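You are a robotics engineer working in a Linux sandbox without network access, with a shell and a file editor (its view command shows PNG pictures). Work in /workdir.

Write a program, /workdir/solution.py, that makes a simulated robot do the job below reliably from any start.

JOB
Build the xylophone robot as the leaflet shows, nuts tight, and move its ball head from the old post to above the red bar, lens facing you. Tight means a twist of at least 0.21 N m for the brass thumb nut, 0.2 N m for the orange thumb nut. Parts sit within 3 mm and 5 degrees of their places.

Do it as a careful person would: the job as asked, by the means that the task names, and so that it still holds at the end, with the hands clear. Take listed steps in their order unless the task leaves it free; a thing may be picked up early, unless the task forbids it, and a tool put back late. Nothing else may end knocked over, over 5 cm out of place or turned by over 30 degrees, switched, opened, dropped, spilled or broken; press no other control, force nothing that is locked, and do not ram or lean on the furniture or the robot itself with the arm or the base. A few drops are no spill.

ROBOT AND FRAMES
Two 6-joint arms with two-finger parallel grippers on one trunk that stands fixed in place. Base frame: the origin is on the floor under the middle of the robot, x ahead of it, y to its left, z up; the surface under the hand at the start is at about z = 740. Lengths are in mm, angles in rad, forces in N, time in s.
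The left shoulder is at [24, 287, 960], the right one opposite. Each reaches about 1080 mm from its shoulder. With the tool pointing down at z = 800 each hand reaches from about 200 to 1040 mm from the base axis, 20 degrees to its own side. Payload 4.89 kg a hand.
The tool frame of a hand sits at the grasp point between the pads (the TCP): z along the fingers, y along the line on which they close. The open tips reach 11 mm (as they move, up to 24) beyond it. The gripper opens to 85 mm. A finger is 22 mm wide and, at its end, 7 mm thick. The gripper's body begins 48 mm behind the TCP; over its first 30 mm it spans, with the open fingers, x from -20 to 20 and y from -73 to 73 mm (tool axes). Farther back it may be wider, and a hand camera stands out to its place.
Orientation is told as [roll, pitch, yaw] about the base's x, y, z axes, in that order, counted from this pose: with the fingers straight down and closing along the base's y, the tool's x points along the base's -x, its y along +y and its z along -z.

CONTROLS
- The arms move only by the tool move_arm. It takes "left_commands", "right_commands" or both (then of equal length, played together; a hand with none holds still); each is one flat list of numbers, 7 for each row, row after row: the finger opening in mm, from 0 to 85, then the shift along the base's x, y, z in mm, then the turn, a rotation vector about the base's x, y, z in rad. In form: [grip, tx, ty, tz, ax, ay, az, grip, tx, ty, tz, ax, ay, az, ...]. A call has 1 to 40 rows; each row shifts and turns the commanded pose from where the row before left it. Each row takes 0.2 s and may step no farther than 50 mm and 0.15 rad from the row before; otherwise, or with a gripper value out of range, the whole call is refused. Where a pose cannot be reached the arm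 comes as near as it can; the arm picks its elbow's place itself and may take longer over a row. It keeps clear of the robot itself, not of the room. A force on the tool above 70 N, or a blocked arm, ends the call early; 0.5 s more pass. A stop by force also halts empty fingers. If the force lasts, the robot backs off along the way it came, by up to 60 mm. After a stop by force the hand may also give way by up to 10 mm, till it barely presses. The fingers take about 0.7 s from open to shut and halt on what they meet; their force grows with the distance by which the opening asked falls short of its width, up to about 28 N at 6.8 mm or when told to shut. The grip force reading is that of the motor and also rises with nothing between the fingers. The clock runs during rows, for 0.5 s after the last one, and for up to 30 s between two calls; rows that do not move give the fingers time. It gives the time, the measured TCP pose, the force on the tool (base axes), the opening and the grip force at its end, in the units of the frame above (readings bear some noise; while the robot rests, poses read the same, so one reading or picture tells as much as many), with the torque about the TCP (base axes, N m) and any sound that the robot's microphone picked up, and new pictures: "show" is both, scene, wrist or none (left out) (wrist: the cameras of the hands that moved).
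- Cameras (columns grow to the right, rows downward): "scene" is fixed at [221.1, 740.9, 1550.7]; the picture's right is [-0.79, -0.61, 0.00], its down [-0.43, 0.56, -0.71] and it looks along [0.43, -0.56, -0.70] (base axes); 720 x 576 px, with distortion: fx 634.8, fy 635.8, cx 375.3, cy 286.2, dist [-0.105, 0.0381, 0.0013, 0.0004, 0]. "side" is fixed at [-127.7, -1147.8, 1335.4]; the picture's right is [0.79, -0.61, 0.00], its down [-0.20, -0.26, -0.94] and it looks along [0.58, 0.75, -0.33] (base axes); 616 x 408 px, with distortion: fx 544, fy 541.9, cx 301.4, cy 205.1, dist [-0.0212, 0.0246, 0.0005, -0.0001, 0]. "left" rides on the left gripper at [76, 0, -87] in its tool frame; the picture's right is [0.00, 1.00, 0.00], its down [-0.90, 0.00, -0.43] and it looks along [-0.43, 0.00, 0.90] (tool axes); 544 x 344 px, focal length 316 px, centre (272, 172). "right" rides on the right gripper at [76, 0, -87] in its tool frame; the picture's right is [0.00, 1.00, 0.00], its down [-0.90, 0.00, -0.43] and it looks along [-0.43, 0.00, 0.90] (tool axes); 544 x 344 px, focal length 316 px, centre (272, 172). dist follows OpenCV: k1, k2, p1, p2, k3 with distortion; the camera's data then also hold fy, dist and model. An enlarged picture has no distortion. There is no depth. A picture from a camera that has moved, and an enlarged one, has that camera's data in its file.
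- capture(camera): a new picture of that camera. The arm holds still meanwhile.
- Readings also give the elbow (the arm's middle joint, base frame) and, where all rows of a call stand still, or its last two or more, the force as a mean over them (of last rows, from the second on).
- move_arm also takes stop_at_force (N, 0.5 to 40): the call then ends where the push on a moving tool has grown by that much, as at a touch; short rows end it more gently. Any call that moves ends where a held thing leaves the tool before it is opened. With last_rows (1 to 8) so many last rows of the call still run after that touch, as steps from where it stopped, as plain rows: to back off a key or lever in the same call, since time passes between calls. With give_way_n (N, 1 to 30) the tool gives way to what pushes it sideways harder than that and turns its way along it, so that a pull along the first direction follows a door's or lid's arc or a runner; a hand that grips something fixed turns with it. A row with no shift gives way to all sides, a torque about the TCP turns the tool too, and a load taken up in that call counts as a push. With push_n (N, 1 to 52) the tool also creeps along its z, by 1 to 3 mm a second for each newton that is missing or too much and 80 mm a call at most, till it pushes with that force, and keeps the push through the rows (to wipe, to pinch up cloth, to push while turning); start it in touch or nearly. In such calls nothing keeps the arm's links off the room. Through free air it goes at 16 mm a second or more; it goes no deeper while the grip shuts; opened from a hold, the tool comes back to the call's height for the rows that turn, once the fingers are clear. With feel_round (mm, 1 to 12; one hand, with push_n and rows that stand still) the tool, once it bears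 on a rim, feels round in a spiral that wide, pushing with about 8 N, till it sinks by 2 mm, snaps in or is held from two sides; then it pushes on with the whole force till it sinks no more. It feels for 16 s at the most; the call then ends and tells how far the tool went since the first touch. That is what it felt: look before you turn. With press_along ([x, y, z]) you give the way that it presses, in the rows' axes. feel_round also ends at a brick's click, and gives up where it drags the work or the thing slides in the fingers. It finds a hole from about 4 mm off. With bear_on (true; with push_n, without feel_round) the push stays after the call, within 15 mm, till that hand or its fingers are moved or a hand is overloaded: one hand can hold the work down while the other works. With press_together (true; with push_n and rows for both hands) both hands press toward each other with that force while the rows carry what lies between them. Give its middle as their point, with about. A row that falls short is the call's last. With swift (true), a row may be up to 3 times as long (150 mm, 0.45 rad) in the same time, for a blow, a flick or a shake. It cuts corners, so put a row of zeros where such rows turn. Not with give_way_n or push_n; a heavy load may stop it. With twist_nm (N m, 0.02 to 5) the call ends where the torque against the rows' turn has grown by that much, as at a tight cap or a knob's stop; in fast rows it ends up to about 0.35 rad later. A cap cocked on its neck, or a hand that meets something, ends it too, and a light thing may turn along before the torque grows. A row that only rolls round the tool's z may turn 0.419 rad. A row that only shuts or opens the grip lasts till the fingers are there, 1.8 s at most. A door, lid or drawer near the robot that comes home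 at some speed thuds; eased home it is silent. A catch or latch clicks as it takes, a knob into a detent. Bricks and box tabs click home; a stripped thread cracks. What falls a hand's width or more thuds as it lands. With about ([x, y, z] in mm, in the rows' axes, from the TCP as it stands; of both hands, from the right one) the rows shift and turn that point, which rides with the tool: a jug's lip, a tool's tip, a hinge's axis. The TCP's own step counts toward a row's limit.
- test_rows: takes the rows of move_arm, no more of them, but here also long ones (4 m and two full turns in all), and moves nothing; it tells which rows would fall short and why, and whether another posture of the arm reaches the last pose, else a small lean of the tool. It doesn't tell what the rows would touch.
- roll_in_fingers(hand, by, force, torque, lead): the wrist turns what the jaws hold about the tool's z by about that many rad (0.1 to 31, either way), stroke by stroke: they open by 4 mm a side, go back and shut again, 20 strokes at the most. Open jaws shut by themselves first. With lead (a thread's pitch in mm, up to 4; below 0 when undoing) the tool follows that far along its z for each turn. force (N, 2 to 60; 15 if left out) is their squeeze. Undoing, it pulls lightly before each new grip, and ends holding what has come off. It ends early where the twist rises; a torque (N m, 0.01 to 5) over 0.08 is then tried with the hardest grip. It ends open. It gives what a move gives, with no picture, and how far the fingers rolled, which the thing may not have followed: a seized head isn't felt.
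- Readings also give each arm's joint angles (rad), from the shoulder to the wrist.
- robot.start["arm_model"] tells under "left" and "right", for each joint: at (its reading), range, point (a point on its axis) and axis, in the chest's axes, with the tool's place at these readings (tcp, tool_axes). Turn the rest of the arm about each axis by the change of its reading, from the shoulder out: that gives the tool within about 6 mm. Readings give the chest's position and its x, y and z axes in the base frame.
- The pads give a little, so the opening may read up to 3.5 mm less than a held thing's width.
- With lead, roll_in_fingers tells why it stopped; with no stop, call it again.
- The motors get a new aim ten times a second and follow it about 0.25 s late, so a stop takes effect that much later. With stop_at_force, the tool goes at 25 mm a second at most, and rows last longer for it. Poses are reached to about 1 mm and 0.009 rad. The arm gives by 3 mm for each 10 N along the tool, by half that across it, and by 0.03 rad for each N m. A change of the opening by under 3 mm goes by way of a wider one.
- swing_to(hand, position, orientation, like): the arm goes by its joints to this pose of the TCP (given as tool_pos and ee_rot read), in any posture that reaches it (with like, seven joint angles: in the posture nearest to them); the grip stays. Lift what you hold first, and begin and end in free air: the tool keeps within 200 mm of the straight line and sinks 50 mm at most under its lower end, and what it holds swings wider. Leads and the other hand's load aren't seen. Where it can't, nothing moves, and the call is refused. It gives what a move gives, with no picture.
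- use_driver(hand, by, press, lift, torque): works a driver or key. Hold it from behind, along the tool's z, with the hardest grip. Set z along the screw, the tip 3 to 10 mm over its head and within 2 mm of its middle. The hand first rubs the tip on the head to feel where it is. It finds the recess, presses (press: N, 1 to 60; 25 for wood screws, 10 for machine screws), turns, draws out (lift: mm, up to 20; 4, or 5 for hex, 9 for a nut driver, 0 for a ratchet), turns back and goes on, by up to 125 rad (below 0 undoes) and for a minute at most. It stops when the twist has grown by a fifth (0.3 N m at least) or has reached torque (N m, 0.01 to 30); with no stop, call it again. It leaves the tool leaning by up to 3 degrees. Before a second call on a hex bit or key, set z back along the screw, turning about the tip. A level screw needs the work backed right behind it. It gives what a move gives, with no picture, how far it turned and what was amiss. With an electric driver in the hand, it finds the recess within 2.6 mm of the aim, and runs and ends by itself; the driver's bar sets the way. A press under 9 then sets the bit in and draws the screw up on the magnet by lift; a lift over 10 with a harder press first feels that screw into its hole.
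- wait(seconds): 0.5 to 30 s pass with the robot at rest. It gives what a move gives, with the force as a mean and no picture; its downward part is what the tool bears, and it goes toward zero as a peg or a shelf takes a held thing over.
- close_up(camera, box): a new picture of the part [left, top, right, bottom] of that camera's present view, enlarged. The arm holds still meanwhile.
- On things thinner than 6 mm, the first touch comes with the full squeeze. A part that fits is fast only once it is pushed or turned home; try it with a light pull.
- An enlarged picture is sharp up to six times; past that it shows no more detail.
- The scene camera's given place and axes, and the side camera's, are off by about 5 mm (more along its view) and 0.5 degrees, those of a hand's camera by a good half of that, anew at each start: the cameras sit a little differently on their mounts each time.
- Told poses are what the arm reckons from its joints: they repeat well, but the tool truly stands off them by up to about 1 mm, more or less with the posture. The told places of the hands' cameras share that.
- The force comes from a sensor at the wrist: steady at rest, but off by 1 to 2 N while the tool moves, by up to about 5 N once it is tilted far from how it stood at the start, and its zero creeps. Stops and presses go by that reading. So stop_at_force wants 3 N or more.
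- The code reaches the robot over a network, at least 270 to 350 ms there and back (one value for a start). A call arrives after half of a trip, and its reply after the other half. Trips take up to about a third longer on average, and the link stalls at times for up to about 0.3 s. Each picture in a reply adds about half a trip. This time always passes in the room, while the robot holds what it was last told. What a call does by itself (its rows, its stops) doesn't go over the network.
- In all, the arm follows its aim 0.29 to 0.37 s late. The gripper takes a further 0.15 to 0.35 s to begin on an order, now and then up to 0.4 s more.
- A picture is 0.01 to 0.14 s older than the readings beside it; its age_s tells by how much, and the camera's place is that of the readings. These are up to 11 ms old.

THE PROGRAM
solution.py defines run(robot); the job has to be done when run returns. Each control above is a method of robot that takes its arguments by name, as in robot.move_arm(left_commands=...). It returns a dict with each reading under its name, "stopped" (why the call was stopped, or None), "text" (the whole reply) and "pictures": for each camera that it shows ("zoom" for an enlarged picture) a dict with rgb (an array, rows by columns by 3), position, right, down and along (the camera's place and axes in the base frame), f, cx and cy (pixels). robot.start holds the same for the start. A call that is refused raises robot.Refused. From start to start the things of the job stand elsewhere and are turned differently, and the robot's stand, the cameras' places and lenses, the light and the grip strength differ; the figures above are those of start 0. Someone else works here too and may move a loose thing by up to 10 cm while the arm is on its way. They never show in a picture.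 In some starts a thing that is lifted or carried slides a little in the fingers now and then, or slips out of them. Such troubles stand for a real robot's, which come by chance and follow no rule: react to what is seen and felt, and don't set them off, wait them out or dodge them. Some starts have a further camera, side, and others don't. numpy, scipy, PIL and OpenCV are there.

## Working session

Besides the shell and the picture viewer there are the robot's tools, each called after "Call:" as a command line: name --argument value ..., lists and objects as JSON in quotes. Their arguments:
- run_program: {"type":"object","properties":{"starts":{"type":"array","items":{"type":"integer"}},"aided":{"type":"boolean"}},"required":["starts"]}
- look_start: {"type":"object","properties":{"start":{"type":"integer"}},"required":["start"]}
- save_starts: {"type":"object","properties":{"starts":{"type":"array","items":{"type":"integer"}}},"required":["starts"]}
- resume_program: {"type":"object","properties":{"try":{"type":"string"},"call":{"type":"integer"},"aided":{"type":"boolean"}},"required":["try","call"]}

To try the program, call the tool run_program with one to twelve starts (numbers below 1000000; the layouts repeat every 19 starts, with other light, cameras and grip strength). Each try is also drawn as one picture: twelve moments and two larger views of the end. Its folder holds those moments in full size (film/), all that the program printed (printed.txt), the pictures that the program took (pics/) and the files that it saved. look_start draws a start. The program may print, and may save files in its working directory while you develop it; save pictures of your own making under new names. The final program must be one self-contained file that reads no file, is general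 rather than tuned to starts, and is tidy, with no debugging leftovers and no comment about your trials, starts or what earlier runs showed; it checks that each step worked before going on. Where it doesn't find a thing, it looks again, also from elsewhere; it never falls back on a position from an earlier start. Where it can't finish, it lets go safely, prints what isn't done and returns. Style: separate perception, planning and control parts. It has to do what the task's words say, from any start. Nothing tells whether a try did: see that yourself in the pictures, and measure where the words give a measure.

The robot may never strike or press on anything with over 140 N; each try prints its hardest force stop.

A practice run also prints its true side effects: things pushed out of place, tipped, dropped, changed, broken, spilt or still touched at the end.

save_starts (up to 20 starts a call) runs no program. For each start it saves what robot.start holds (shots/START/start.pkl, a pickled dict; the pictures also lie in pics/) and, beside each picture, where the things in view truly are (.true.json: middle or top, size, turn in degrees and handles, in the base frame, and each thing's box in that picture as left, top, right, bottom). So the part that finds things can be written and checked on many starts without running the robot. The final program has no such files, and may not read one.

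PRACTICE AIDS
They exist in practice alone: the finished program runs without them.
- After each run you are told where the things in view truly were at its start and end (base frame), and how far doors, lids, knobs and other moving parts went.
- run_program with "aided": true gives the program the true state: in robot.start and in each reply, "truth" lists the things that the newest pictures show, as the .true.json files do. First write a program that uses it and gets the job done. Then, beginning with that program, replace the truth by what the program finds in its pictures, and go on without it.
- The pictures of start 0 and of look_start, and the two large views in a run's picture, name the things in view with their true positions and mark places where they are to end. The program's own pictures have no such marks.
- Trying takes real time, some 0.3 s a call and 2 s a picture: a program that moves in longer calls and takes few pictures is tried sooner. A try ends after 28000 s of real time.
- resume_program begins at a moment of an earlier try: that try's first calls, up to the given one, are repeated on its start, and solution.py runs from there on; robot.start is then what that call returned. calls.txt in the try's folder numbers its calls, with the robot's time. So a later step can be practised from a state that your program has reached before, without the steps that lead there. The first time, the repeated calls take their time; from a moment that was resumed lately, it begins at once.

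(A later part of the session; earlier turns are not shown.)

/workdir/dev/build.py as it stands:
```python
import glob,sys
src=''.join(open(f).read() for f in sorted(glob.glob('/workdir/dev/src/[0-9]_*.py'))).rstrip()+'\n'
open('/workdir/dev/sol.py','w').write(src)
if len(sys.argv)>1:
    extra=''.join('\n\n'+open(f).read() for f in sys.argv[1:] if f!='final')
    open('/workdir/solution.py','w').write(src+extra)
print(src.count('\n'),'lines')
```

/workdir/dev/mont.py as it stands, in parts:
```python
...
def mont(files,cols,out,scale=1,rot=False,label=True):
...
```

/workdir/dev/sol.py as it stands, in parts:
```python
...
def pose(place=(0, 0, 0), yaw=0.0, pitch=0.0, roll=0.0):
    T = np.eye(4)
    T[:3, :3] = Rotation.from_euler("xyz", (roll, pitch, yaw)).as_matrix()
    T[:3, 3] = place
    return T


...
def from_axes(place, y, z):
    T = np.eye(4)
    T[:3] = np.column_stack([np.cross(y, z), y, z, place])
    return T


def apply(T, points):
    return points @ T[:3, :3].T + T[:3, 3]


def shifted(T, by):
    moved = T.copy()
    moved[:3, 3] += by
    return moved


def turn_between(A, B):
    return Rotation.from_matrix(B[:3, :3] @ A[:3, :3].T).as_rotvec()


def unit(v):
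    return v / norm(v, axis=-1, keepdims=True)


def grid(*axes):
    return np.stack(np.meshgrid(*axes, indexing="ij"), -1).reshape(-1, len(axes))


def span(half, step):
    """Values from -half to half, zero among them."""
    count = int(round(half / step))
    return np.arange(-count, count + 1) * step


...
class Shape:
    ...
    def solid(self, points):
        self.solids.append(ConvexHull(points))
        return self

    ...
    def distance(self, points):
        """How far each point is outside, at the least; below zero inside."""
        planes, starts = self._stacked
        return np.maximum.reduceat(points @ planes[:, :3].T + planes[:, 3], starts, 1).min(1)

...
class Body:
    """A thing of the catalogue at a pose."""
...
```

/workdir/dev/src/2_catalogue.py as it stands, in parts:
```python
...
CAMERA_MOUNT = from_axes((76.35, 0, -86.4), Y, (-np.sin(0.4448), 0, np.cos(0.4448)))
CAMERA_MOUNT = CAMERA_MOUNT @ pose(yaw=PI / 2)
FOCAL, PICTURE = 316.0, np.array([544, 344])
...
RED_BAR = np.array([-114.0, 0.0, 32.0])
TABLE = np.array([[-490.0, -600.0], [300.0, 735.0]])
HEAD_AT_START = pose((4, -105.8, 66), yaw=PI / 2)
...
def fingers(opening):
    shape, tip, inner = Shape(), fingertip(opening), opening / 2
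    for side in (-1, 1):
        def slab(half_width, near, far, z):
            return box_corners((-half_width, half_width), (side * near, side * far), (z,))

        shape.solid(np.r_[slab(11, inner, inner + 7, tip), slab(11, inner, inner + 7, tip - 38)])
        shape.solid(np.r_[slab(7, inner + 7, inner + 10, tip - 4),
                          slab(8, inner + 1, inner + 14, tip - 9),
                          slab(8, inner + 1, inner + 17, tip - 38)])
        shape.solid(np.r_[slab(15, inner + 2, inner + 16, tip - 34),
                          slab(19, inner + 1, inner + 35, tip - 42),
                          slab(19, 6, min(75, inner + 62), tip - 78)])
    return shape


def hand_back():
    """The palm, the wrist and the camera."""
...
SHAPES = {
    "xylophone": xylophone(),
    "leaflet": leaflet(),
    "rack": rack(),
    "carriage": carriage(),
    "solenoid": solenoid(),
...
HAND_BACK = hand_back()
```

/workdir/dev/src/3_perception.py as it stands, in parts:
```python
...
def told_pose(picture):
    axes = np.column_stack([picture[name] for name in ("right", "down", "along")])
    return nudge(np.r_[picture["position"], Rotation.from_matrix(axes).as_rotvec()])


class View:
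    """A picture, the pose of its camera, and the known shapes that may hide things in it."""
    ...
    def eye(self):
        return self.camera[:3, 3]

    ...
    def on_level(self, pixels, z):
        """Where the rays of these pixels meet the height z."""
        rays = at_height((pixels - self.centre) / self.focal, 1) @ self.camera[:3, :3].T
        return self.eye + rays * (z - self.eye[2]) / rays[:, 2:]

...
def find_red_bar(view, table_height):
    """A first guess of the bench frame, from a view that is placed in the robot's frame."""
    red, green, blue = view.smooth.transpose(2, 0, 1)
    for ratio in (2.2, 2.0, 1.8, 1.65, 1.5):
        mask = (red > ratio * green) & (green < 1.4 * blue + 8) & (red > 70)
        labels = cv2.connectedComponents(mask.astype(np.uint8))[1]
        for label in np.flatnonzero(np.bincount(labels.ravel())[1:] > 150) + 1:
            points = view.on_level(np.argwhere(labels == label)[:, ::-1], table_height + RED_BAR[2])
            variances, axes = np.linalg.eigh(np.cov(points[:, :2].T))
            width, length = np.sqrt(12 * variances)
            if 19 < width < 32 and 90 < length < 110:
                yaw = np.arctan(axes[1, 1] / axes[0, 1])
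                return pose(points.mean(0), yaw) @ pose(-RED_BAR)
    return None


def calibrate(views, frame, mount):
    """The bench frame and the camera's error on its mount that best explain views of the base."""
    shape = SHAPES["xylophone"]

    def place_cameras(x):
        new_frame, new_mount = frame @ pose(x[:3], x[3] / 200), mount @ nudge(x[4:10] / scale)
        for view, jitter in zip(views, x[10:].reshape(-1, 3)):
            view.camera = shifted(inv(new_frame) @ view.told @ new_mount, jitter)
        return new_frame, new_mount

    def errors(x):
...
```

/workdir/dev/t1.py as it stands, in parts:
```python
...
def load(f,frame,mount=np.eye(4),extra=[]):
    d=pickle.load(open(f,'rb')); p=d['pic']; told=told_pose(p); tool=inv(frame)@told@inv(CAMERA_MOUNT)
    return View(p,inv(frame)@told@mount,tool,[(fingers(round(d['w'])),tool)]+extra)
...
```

```bash
cd /workdir; python3 - <<'E'
s=open('dev/src/3_perception.py').read()
a=s.index('    red, green, blue = view.smooth'); b=s.index('def calibrate')
s=s[:a]+'''    red, green, blue = view.smooth.transpose(2, 0, 1)
    for ratio in (1.9, 1.7, 2.2):
        mask = (red > ratio * green) & (green < 1.4 * blue + 8)
        if not mask.any():
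            continue
        mask &= red > 0.65 * np.percentile(red[mask], 85)
        labels = cv2.connectedComponents(mask.astype(np.uint8))[1]
        for label in np.flatnonzero(np.bincount(labels.ravel())[1:] > 150) + 1:
            points = view.on_level(np.argwhere(labels == label)[:, ::-1], table_height + RED_BAR[2])
            variances, axes = np.linalg.eigh(np.cov(points[:, :2].T))
            width, length = np.sqrt(12 * variances.clip(0))
            if 23 < width < 31 and 94 < length < 108:
                yaw = np.arctan(axes[1, 1] / axes[0, 1])
                return pose(points.mean(0), yaw) @ pose(-RED_BAR)
    return None


'''+s[b:]
open('dev/src/3_perception.py','w').write(s)
s=open('dev/src/2_catalogue.py').read()
a=s.index('        shape.solid(np.r_[slab(15,'); b=s.index('    return shape\n\n\ndef hand_back')
s=s[:a]+'''        shape.solid(np.r_[slab(9, inner + 2, inner + 16, tip - 36),
                          slab(13, inner + 2, inner + 31, tip - 44),
                          slab(19, inner + 1, inner + 12, tip - 46),
                          slab(19, 6, 30, tip - 88),
                          slab(14, 6, min(75, inner + 60), tip - 86)])
'''+s[b:]
open('dev/src/2_catalogue.py','w').write(s)
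E
cat > dev/src/5_planning.py <<'E'
# ======================================================================================
# Planning
# ======================================================================================

DOWN = np.diag([-1.0, 1.0, -1.0, 1.0])


def tool_pose(place, yaw=0.0, pitch=0.0):
    """At no yaw and pitch the fingers point down and the camera is on the robot's side."""
    return pose(place, yaw, pitch) @ DOWN


@functools.lru_cache(None)
def hand_skin(opening):
    return np.r_[fingers(opening).skin(4), HAND_BACK.skin(12)]


@functools.lru_cache(None)
def part_skin(kind):
    return SHAPES[kind].skin(4)


class Reach:
    """The poses that one arm can take."""

    def __init__(self, side, shoulder):
        self.sign, self.shoulder = (1 if side == "left" else -1), shoulder

    def wrist(self, place, along):
        """The axis of the wrist's middle joint, and how far the arm is stretched."""
        point = place - 242 * along - self.shoulder
        offset = np.arcsin(133 / max(133, np.hypot(*point[:2])))
        azimuth = np.arctan2(point[1], point[0]) + self.sign * offset
        normal = np.array([-np.sin(azimuth), np.cos(azimuth), 0])
        axis = unit(np.cross(normal, along))
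        return axis, norm(point + 100 * axis - normal * (normal @ point))

    def roll(self, T):
        axis = self.wrist(T[:3, 3], T[:3, 2])[0]
        return np.arctan2(axis @ T[:3, 1], axis @ T[:3, 0])

    def allows(self, T):
        return 270 < self.wrist(T[:3, 3], T[:3, 2])[1] < 805 and abs(self.roll(T)) < 2.92

    def steps(self, A, B, length, angle):
        """Poses on the straight way from A to B that keep the last joint within its range."""
        rolls = self.roll(A), self.roll(B)
        turn = max(norm(turn_between(A, B)), abs(rolls[1] - rolls[0]) - 1)
        count = int(max(norm(B[:3, 3] - A[:3, 3]) / length, turn / angle)) + 1
        poses = []
        for share in np.arange(1, count + 1) / count:
            mixed = A + share * (B - A)
            place, along = mixed[:3, 3], unit(mixed[:3, 2])
            unrolled = from_axes(place, np.cross(along, self.wrist(place, along)[0]), along)
            poses.append(unrolled @ pose(yaw=-rolls[0] - share * (rolls[1] - rolls[0])))
        return poses


class Scene:
    """All that is known to stand on the table."""

    def __init__(self):
        self.bodies = [Body("xylophone", np.eye(4), fixed=True)]

    def loose(self, kind=None):
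        return [body for body in self.bodies if not body.fixed and kind in (None, body.kind)]

    def gap(self, points, skip=(), enough=30.0):
        """The least distance from the points to any thing or to the wall behind the table."""
        low, high = points.min(0), points.max(0)
        least = min(enough, TABLE[1, 0] + 25 - high[0])
        for body in self.bodies:
            shape, middle = body.shape, body.middle
            if body in skip or norm(middle - middle.clip(low, high)) > shape.radius + least:
                continue
            local = apply(inv(body.T), points)
            near = (abs(local - shape.middle) < np.ptp(shape.corners, axis=0) / 2 + enough).all(1)
            if near.any():
                least = min(least, shape.distance(local[near]).min())
        return least


def plan_route(scene, reach, skin, start, goal, margin=14.0):
    """Tool poses that lead from start to goal with the skin's points clear of everything."""
    def gap(T):
        points = apply(T, skin)
        return min(scene.gap(points), points[:, 2].min())

    margin = min(margin, gap(start) - 1, gap(goal) - 1)
    known = {}

    def is_clear(A, B):
        key = A.tobytes() + B.tobytes()
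        if key not in known:
            poses = reach.steps(A, B, 10, 0.08)
            known[key] = (all(reach.allows(T) for T in poses[len(poses) // 8:])
                          and all(gap(T) > margin for T in poses[::-3] + poses))
        return known[key]

    def raised(T, height, pull):
        toward = unit((reach.shoulder - T[:3, 3]) * [1, 1, 0])
        return shifted(T, max(0, height - T[2, 3]) * Z + pull * toward)

    routes = []
    lowest, highest = sorted((start[2, 3], goal[2, 3]))
    for height in [lowest, highest] + list(np.arange(highest + 25, 400, 35)):
        for pulls in itertools.product((0, 70, 180), repeat=2):
            route = [start, raised(start, height, pulls[0]), raised(goal, height, pulls[1]), goal]
            length = sum(norm(B[:3, 3] - A[:3, 3]) for A, B in zip(route, route[1:]))
            routes.append((length + height + sum(pulls) / 2, route))
    for _, route in sorted(routes, key=lambda entry: entry[0]):
        legs = [(A, B) for A, B in zip(route, route[1:]) if not np.allclose(A, B)]
        if all(is_clear(*leg) for leg in legs):
            return [leg[1] for leg in legs]
    return None


def viewpoints(scene, reach, skin, target, distance, yaw=0.0, pitch=0.0, row=120):
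    """Free tool poses, the nearest to the wished one first, that show target in a picture row."""
    ray = unit(np.array([0, (row - PICTURE[1] / 2) / FOCAL, 1]))
    in_tool = apply(CAMERA_MOUNT, distance * ray)
    changes = grid(span(3.0, 0.5), span(0.6, 0.15))
    for more_yaw, more_pitch in sorted(changes, key=lambda c: abs(c[0]) + 2.5 * abs(c[1])):
        T = tool_pose(target, yaw + more_yaw, pitch + more_pitch) @ pose(-in_tool)
        points = apply(T, skin)
        if reach.allows(T) and min(scene.gap(points), points[:, 2].min()) > 20:
            yield T


E
cat > dev/src/6_control.py <<'E'
# ======================================================================================
# Control
# ======================================================================================


class Setback(Exception):
    """A step did not work out; it may be tried again."""


class Arm:
    """One arm with its gripper and camera, commanded in the bench frame."""

    def __init__(self, robot, side, scene):
        self.robot, self.side, self.scene = robot, side, scene
        self.reply = robot.start
        self.frame = self.mount = np.eye(4)
        self.grip = min(85.0, self.read("gripper_width"))
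        self.aim = self.sensed()
        self.load = None  # the held Body, its pose in the tool's frame

    def read(self, name):
        return np.array(self.reply[f"{self.side}_{name}"], float)

    def sensed(self):
        return pose(self.read("tool_pos"), *self.read("ee_rot")[::-1]) @ DOWN

    @property
    def tool(self):
        return inv(self.frame) @ self.sensed()

    @property
    def reach(self):
        start = self.robot.start
        shoulder = np.add(start["chest position"], start["arm_model"][self.side]["point"][0])
        return Reach(self.side, apply(inv(self.frame), shoulder))

    @property
    def opening(self):
        return int(np.clip(round(float(self.read("gripper_width"))), 0, 85))

    @property
    def skin(self):
        held = [apply(self.load.T, part_skin(self.load.kind))] if self.load else []
        return np.concatenate([hand_skin(self.opening)] + held)

    def play(self, poses, **options):
        """Moves through the poses, one row each; tells why the move was stopped, if it was."""
        for first in range(0, len(poses), 40):
            rows = []
            for T in poses[first:first + 40]:
                T = self.frame @ T
                rows += [self.grip, *(T - self.aim)[:3, 3], *turn_between(self.aim, T)]
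                self.aim = T
            commands = {f"{self.side}_commands": [float(number) for number in rows]}
            self.reply = self.robot.move_arm(**commands, **options)
            if self.reply["stopped"] or "push_n" in options:
                self.aim = self.sensed()
            if self.reply["stopped"]:
                return self.reply["stopped"]
        return None

    def move(self, *goals, step=42, rest=0, **options):
        poses = [inv(self.frame) @ self.aim]
        for goal in goals:
            poses += self.reach.steps(poses[-1], goal, step, 0.12) + [goal]
        return self.play(poses[1:-1] + poses[-1:] * rest, **options)

    def travel(self, goal):
        route = plan_route(self.scene, self.reach, self.skin, self.tool, goal)
        if route is None:
            raise Setback("there is no free way for the hand")
        stopped = self.move(*route) if route else None
        if stopped:
            raise Setback(f"the arm was stopped on its way ({stopped})")

    def view_of(self, picture, skip=()):
        told = inv(self.frame) @ told_pose(picture)
        tool = told @ inv(CAMERA_MOUNT)
        blockers = [(fingers(self.opening), tool)]
        blockers += [(body.shape, body.T) for body in self.scene.bodies
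                     if body.fixed and body not in skip]
        if self.load and self.load not in skip:
            blockers.append((self.load.shape, tool @ self.load.T))
        return View(picture, told @ self.mount, tool, blockers)

    def look(self, at=None, radius=None, skip=()):
        """A picture: the whole view, or an enlargement of what is within radius of a point."""
        if at is None:
            return self.view_of(self.robot.capture(camera=self.side)["pictures"][self.side], skip)
        local = apply(inv(self.tool @ CAMERA_MOUNT), at)
        depth = max(local[2], 30)
        half = PICTURE / 2 * np.clip(2 * radius * FOCAL / depth / PICTURE[1], 1 / 6, 1)
        middle = np.clip(PICTURE / 2 + FOCAL * local[:2] / depth, half, PICTURE - half)
        box = [float(edge) for edge in np.r_[middle - half, middle + half]]
        return self.view_of(self.robot.close_up(camera=self.side, box=box)["pictures"]["zoom"], skip)

    def face(self, target, distance, **wishes):
        """Takes the camera to where it has the target in view."""
        options = viewpoints(self.scene, self.reach, self.skin, target, distance, **wishes)
        for T in itertools.islice(options, 4):
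            if plan_route(self.scene, self.reach, self.skin, self.tool, T) is not None:
                return self.travel(T)
        raise Setback("there is no place to look from")


E
cat > dev/collect.py <<'E'
import pickle
def run(robot):
    scene=Scene(); arms=[Arm(robot,h,scene) for h in('left','right')]; data=[]
    F=None
    for a in arms[::-1]:
        p=robot.start['pictures'][a.side]
        if F is None: F=find_red_bar(View(p,told_pose(p),None,[]),740)
    for a in arms: a.frame=F
    scene.bodies+=[Body('head',HEAD_AT_START,True),Body('leaflet',pose((60,60,0)),True)]
    errs=[]
    def keep(a,tag,**kw):
        p=robot.capture(camera=a.side)['pictures'][a.side]
        e=told_pose(p)@inv(CAMERA_MOUNT); errs.append(np.r_[(e-a.aim)[:3,3],turn_between(a.aim,e)*1000,(a.sensed()-e)[:3,3],turn_between(e,a.sensed())*1000])
        data.append(dict(tag=tag,side=a.side,pic=p,w=a.opening,frame=a.frame,mount=a.mount))
        return p
    def park(a): a.travel(inv(a.frame)@tool_pose((430,620*a.reach.sign,1120)))
    park(arms[1])
    for a in arms:
        views=[]; y=140 if a.side=='left' else 30
        for dist,yaw,pitch in((400,0,0),(215,0,0),(225,1.4,0),(225,-1.4,0),(225,0,-0.45)):
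            a.face(np.array([-40,y,40.]),dist,yaw=yaw,pitch=pitch)
            views.append(a.view_of(keep(a,'cal'),skip=scene.bodies[:1]))
        a.frame,a.mount,sup=calibrate(views,a.frame,a.mount)
        print(a.side,np.round(a.frame[:3,3],1),round(a.frame[1,0],4),np.round(a.mount[:3,3],1),np.round(turn_between(np.eye(4),a.mount),4),round(sup,2))
        for t in ([(40,90),(150,450),(-70,450),(-290,430),(-290,60)] if a.side=='left' else [(40,-20),(150,-310),(-70,-310),(-290,-290)]):
            a.face(np.r_[t,0.],430); keep(a,'survey')
        park(a)
    errs=np.array(errs); np.set_printoptions(suppress=True,precision=2,linewidth=200); print('aim err mean',errs.mean(0),'\nstd',errs.std(0))
    pickle.dump((data,[(a.frame,a.mount) for a in arms],errs),open('data.pkl','wb'))
E
python3 dev/build.py dev/collect.py; python3 -c "import solution"
```

```text
857 lines
```

Call:
run_program --starts '[0]'

```text
start 0: the program ran to its end; ended at 83 s after 41 calls; force stops 0; side effects: none; picture: runs/012_start0/film.png
truly, at the start (base frame, mm): neck column middle [796.0, -100.0, 767.0], turned 95.0 degrees; lower neck link middle [724.0, -340.0, 758.0], turned -100.0 degrees; upper neck link middle [468.0, -219.0, 758.0], turned 35.0 degrees; head collar middle [854.0, -477.0, 746.0], turned -106.0 degrees; ball head middle [740.0, -221.0, 832.0], turned 180.0 degrees; striker carriage middle [885.0, 444.0, 755.0], turned 137.0 degrees; striker solenoid middle [791.0, 103.0, 760.0], turned 140.0 degrees; striker mallet middle [647.0, 215.0, 757.0], turned -92.0 degrees; striker carriage middle [367.0, 315.0, 755.0], turned 115.0 degrees; striker solenoid middle [760.0, 174.0, 760.0], turned -57.0 degrees; striker mallet middle [649.0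, 277.0, 757.0], turned -92.0 degrees; striker carriage middle [678.0, 403.0, 755.0], turned -73.0 degrees; striker solenoid middle [749.0, 269.0, 760.0], turned 153.0 degrees; striker mallet middle [652.0, 339.0, 757.0], turned -92.0 degrees; brass thumb nut middle [627.0, -420.0, 747.0], turned -157.0 degrees; orange thumb nut middle [699.0, -509.0, 747.0], turned -49.0 degrees
truly, at the end (base frame, mm): neck column middle [796.0, -100.0, 767.0], turned 95.0 degrees; lower neck link middle [724.0, -340.0, 758.0], turned -100.0 degrees; upper neck link middle [468.0, -219.0, 758.0], turned 35.0 degrees; head collar middle [854.0, -477.0, 746.0], turned -106.0 degrees; ball head middle [740.0, -221.0, 832.0], turned 180.0 degrees; striker carriage middle [885.0, 444.0, 755.0], turned 137.0 degrees; striker solenoid middle [791.0, 103.0, 760.0], turned 140.0 degrees; striker mallet middle [647.0, 215.0, 757.0], turned -92.0 degrees; striker carriage middle [367.0, 315.0, 755.0], turned 115.0 degrees; striker solenoid middle [760.0, 174.0, 760.0], turned -57.0 degrees; striker mallet middle [649.0, 277.0, 757.0], turned -92.0 degrees; striker carriage middle [678.0, 403.0, 755.0], turned -73.0 degrees; striker solenoid middle [749.0, 269.0, 760.0], turned 153.0 degrees; striker mallet middle [652.0, 339.0, 757.0], turned -92.0 degrees; brass thumb nut middle [627.0, -420.0, 747.0], turned -157.0 degrees; orange thumb nut middle [699.0, -509.0, 747.0], turned -49.0 degrees
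left [ 735.9 -115.6  739.9] 0.0 [0.1 0.6 1. ] [-0.0005  0.0067 -0.0021] 0.86
right [ 736.  -115.2  740. ] 0.0022 [-0.   1.   3.3] [-0.0005 -0.0002 -0.0037] 0.87
aim err mean [-0.38  0.41  0.67 -1.26  0.15  0.76 -0.09 -0.27 -0.01  0.7  -1.08 -0.56] 
std [0.69 0.62 0.5  1.89 1.98 1.32 0.2  0.42 0.24 1.21 1.25 0.98]
```

```bash
cd /workdir; python3 -c "
import pickle,numpy as np
np.set_printoptions(suppress=True,precision=1,linewidth=200)
d,_,e=pickle.load(open('runs/012_start0/data.pkl','rb')); print(e)
import sys; sys.path.insert(0,'dev'); from mont import mont
mont([x['pic']['rgb'][::-1,::-1,::-1].copy() for x in d],5,'/tmp/v.png',0.7)"; cat runs/012_start0/calls.txt | head -12
```

```text
[[-0.4  0.1  0.4 -3.  -1.1 -0.1 -0.1 -0.1  0.4  3.  -0.9  0.4]
 [-0.3  0.1  0.2 -3.2 -1.5 -0.   0.2  0.1  0.1  1.2 -0.5  0.3]
 [-0.5 -0.3  0.   1.6 -3.4 -1.2  0.4  0.  -0.1  0.9 -0.1  1.4]
 [-0.3  0.4  0.1 -2.3  2.2 -0.1 -0.3 -0.2 -0.3  0.  -0.6 -1.7]
 [-1.  -0.3  1.  -1.   1.9 -0.6 -0.3  0.5 -0.   1.  -0.9  0.9]
 [-0.9 -0.3  0.5 -1.3  2.4  3.1  0.2  0.1 -0.2  1.3 -0.4 -1.1]
 [-1.1 -0.   0.2 -1.6  2.7  2.7 -0.2 -0.2  0.4 -1.4 -1.7 -0.7]
 [-1.  -0.   0.4 -1.5  1.8  2.8 -0.1  0.2 -0.1 -0.5 -3.8  0.1]
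 [-1.4 -0.2  0.1 -0.9  1.8  3.1  0.   0.   0.2  0.9 -3.8 -1.2]
 [-1.6 -0.5  0.1 -2.7 -0.2 -0.2 -0.2  0.3 -0.   2.7 -1.9 -1.8]
 [ 0.7  1.2  0.4 -0.5 -0.2 -0.7 -0.2 -0.7 -0.  -1.5  0.2 -1. ]
 [ 0.8  1.2  0.8 -0.6 -0.5 -0.5  0.1 -0.8  0.4  0.6  0.5 -1.2]
 [ 0.6  0.6  1.   1.7  0.1 -0.1 -0.  -0.5  0.1 -0.8 -0.3 -0.6]
 [ 0.6  1.6  1.  -4.   0.4  1.  -0.3 -0.5 -0.1  0.1 -1.1 -0.7]
 [ 0.2  1.1  1.2 -2.9 -3.7  0.9 -0.1 -0.6 -0.1  1.1 -0.3 -1.5]
 [-0.   0.2  1.3  3.3  1.1  0.8 -0.1 -0.4 -0.1 -0.3 -1.1 -2. ]
 [-0.6  0.8  1.6 -2.  -3.7  0.9  0.  -0.5 -0.2  2.   0.7  0.9]
 [-0.3  1.1  1.2  0.5  1.6  1.1 -0.2 -1.  -0.1  1.5 -1.6 -1.4]
 [-0.6  1.   1.4 -3.4  1.   1.7 -0.4 -0.8 -0.5  1.4 -3.   0.1]]
1 2.7 s move_arm
2 4.8 s move_arm
3 5.2 s capture
4 7.5 s move_arm
5 7.8 s capture
6 11.5 s move_arm
7 11.8 s capture
8 18.0 s move_arm
9 18.3 s capture
10 22.2 s move_arm
11 22.6 s capture
12 26.6 s move_arm
```

View /tmp/v.png

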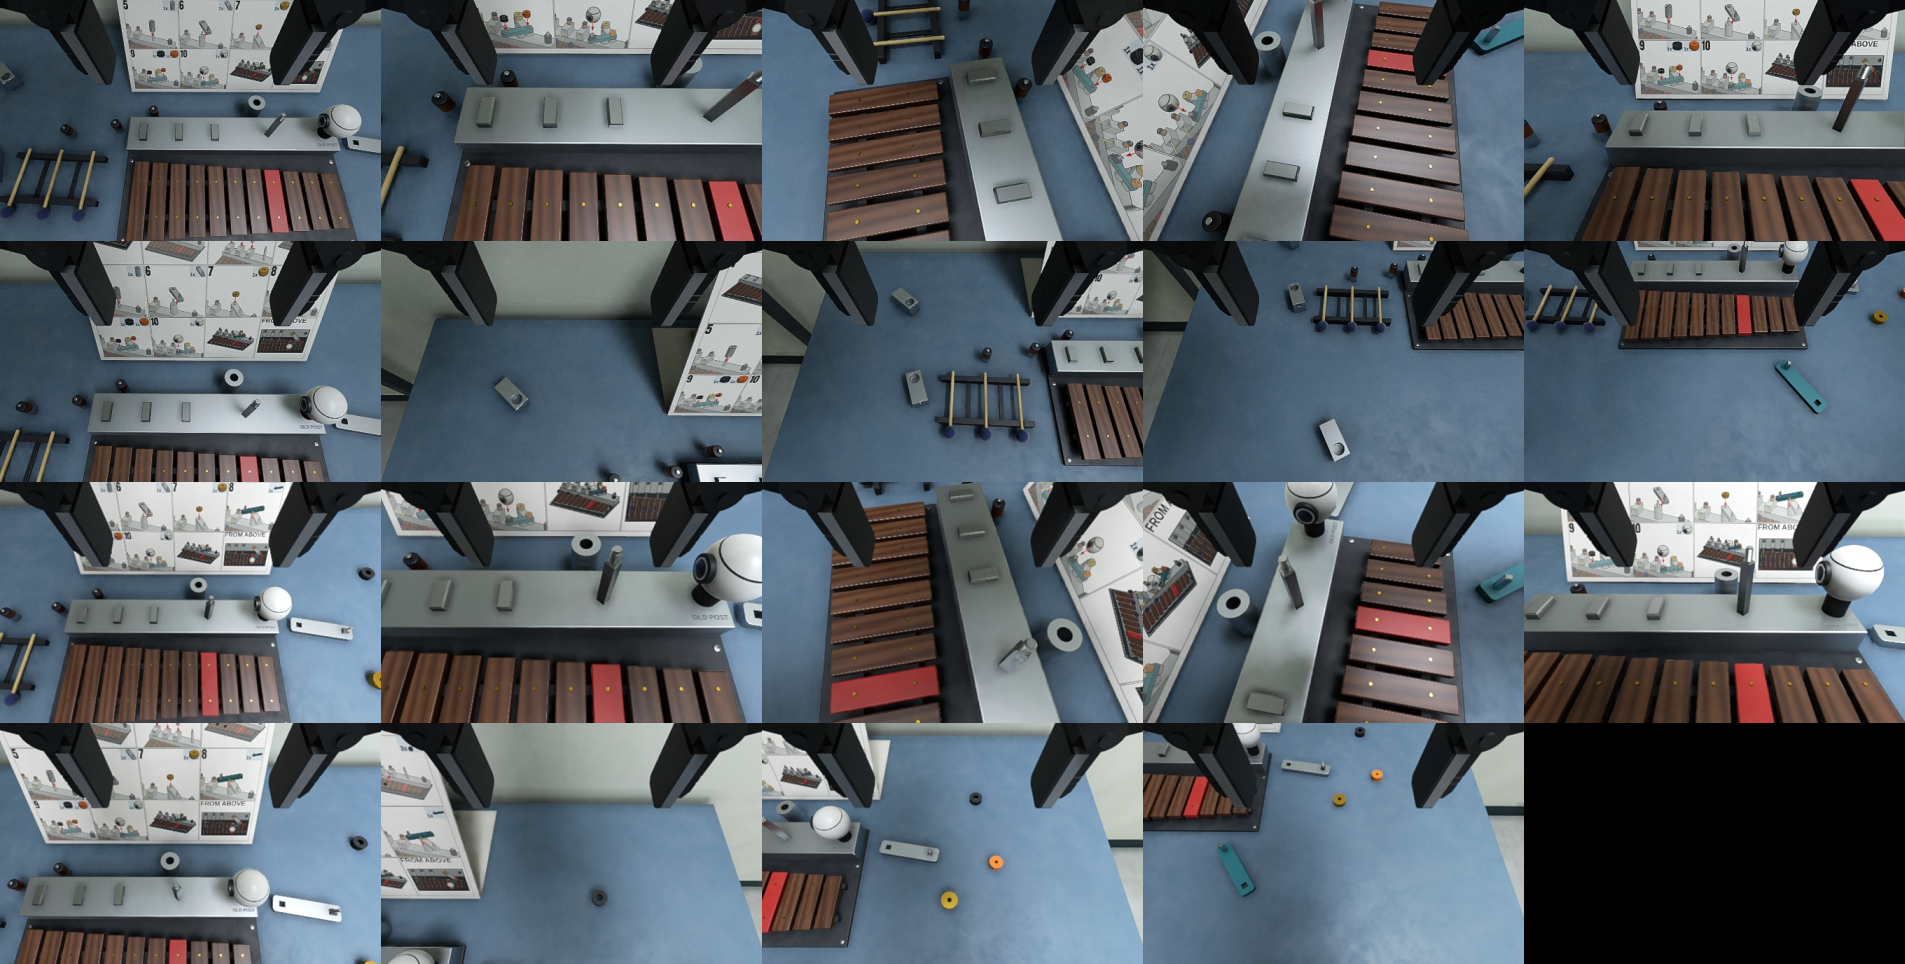

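```bash
cd /workdir; sed -i "s/; print('aim err mean.*//" dev/collect.py; python3 dev/build.py dev/collect.py
```

```text
857 lines
```

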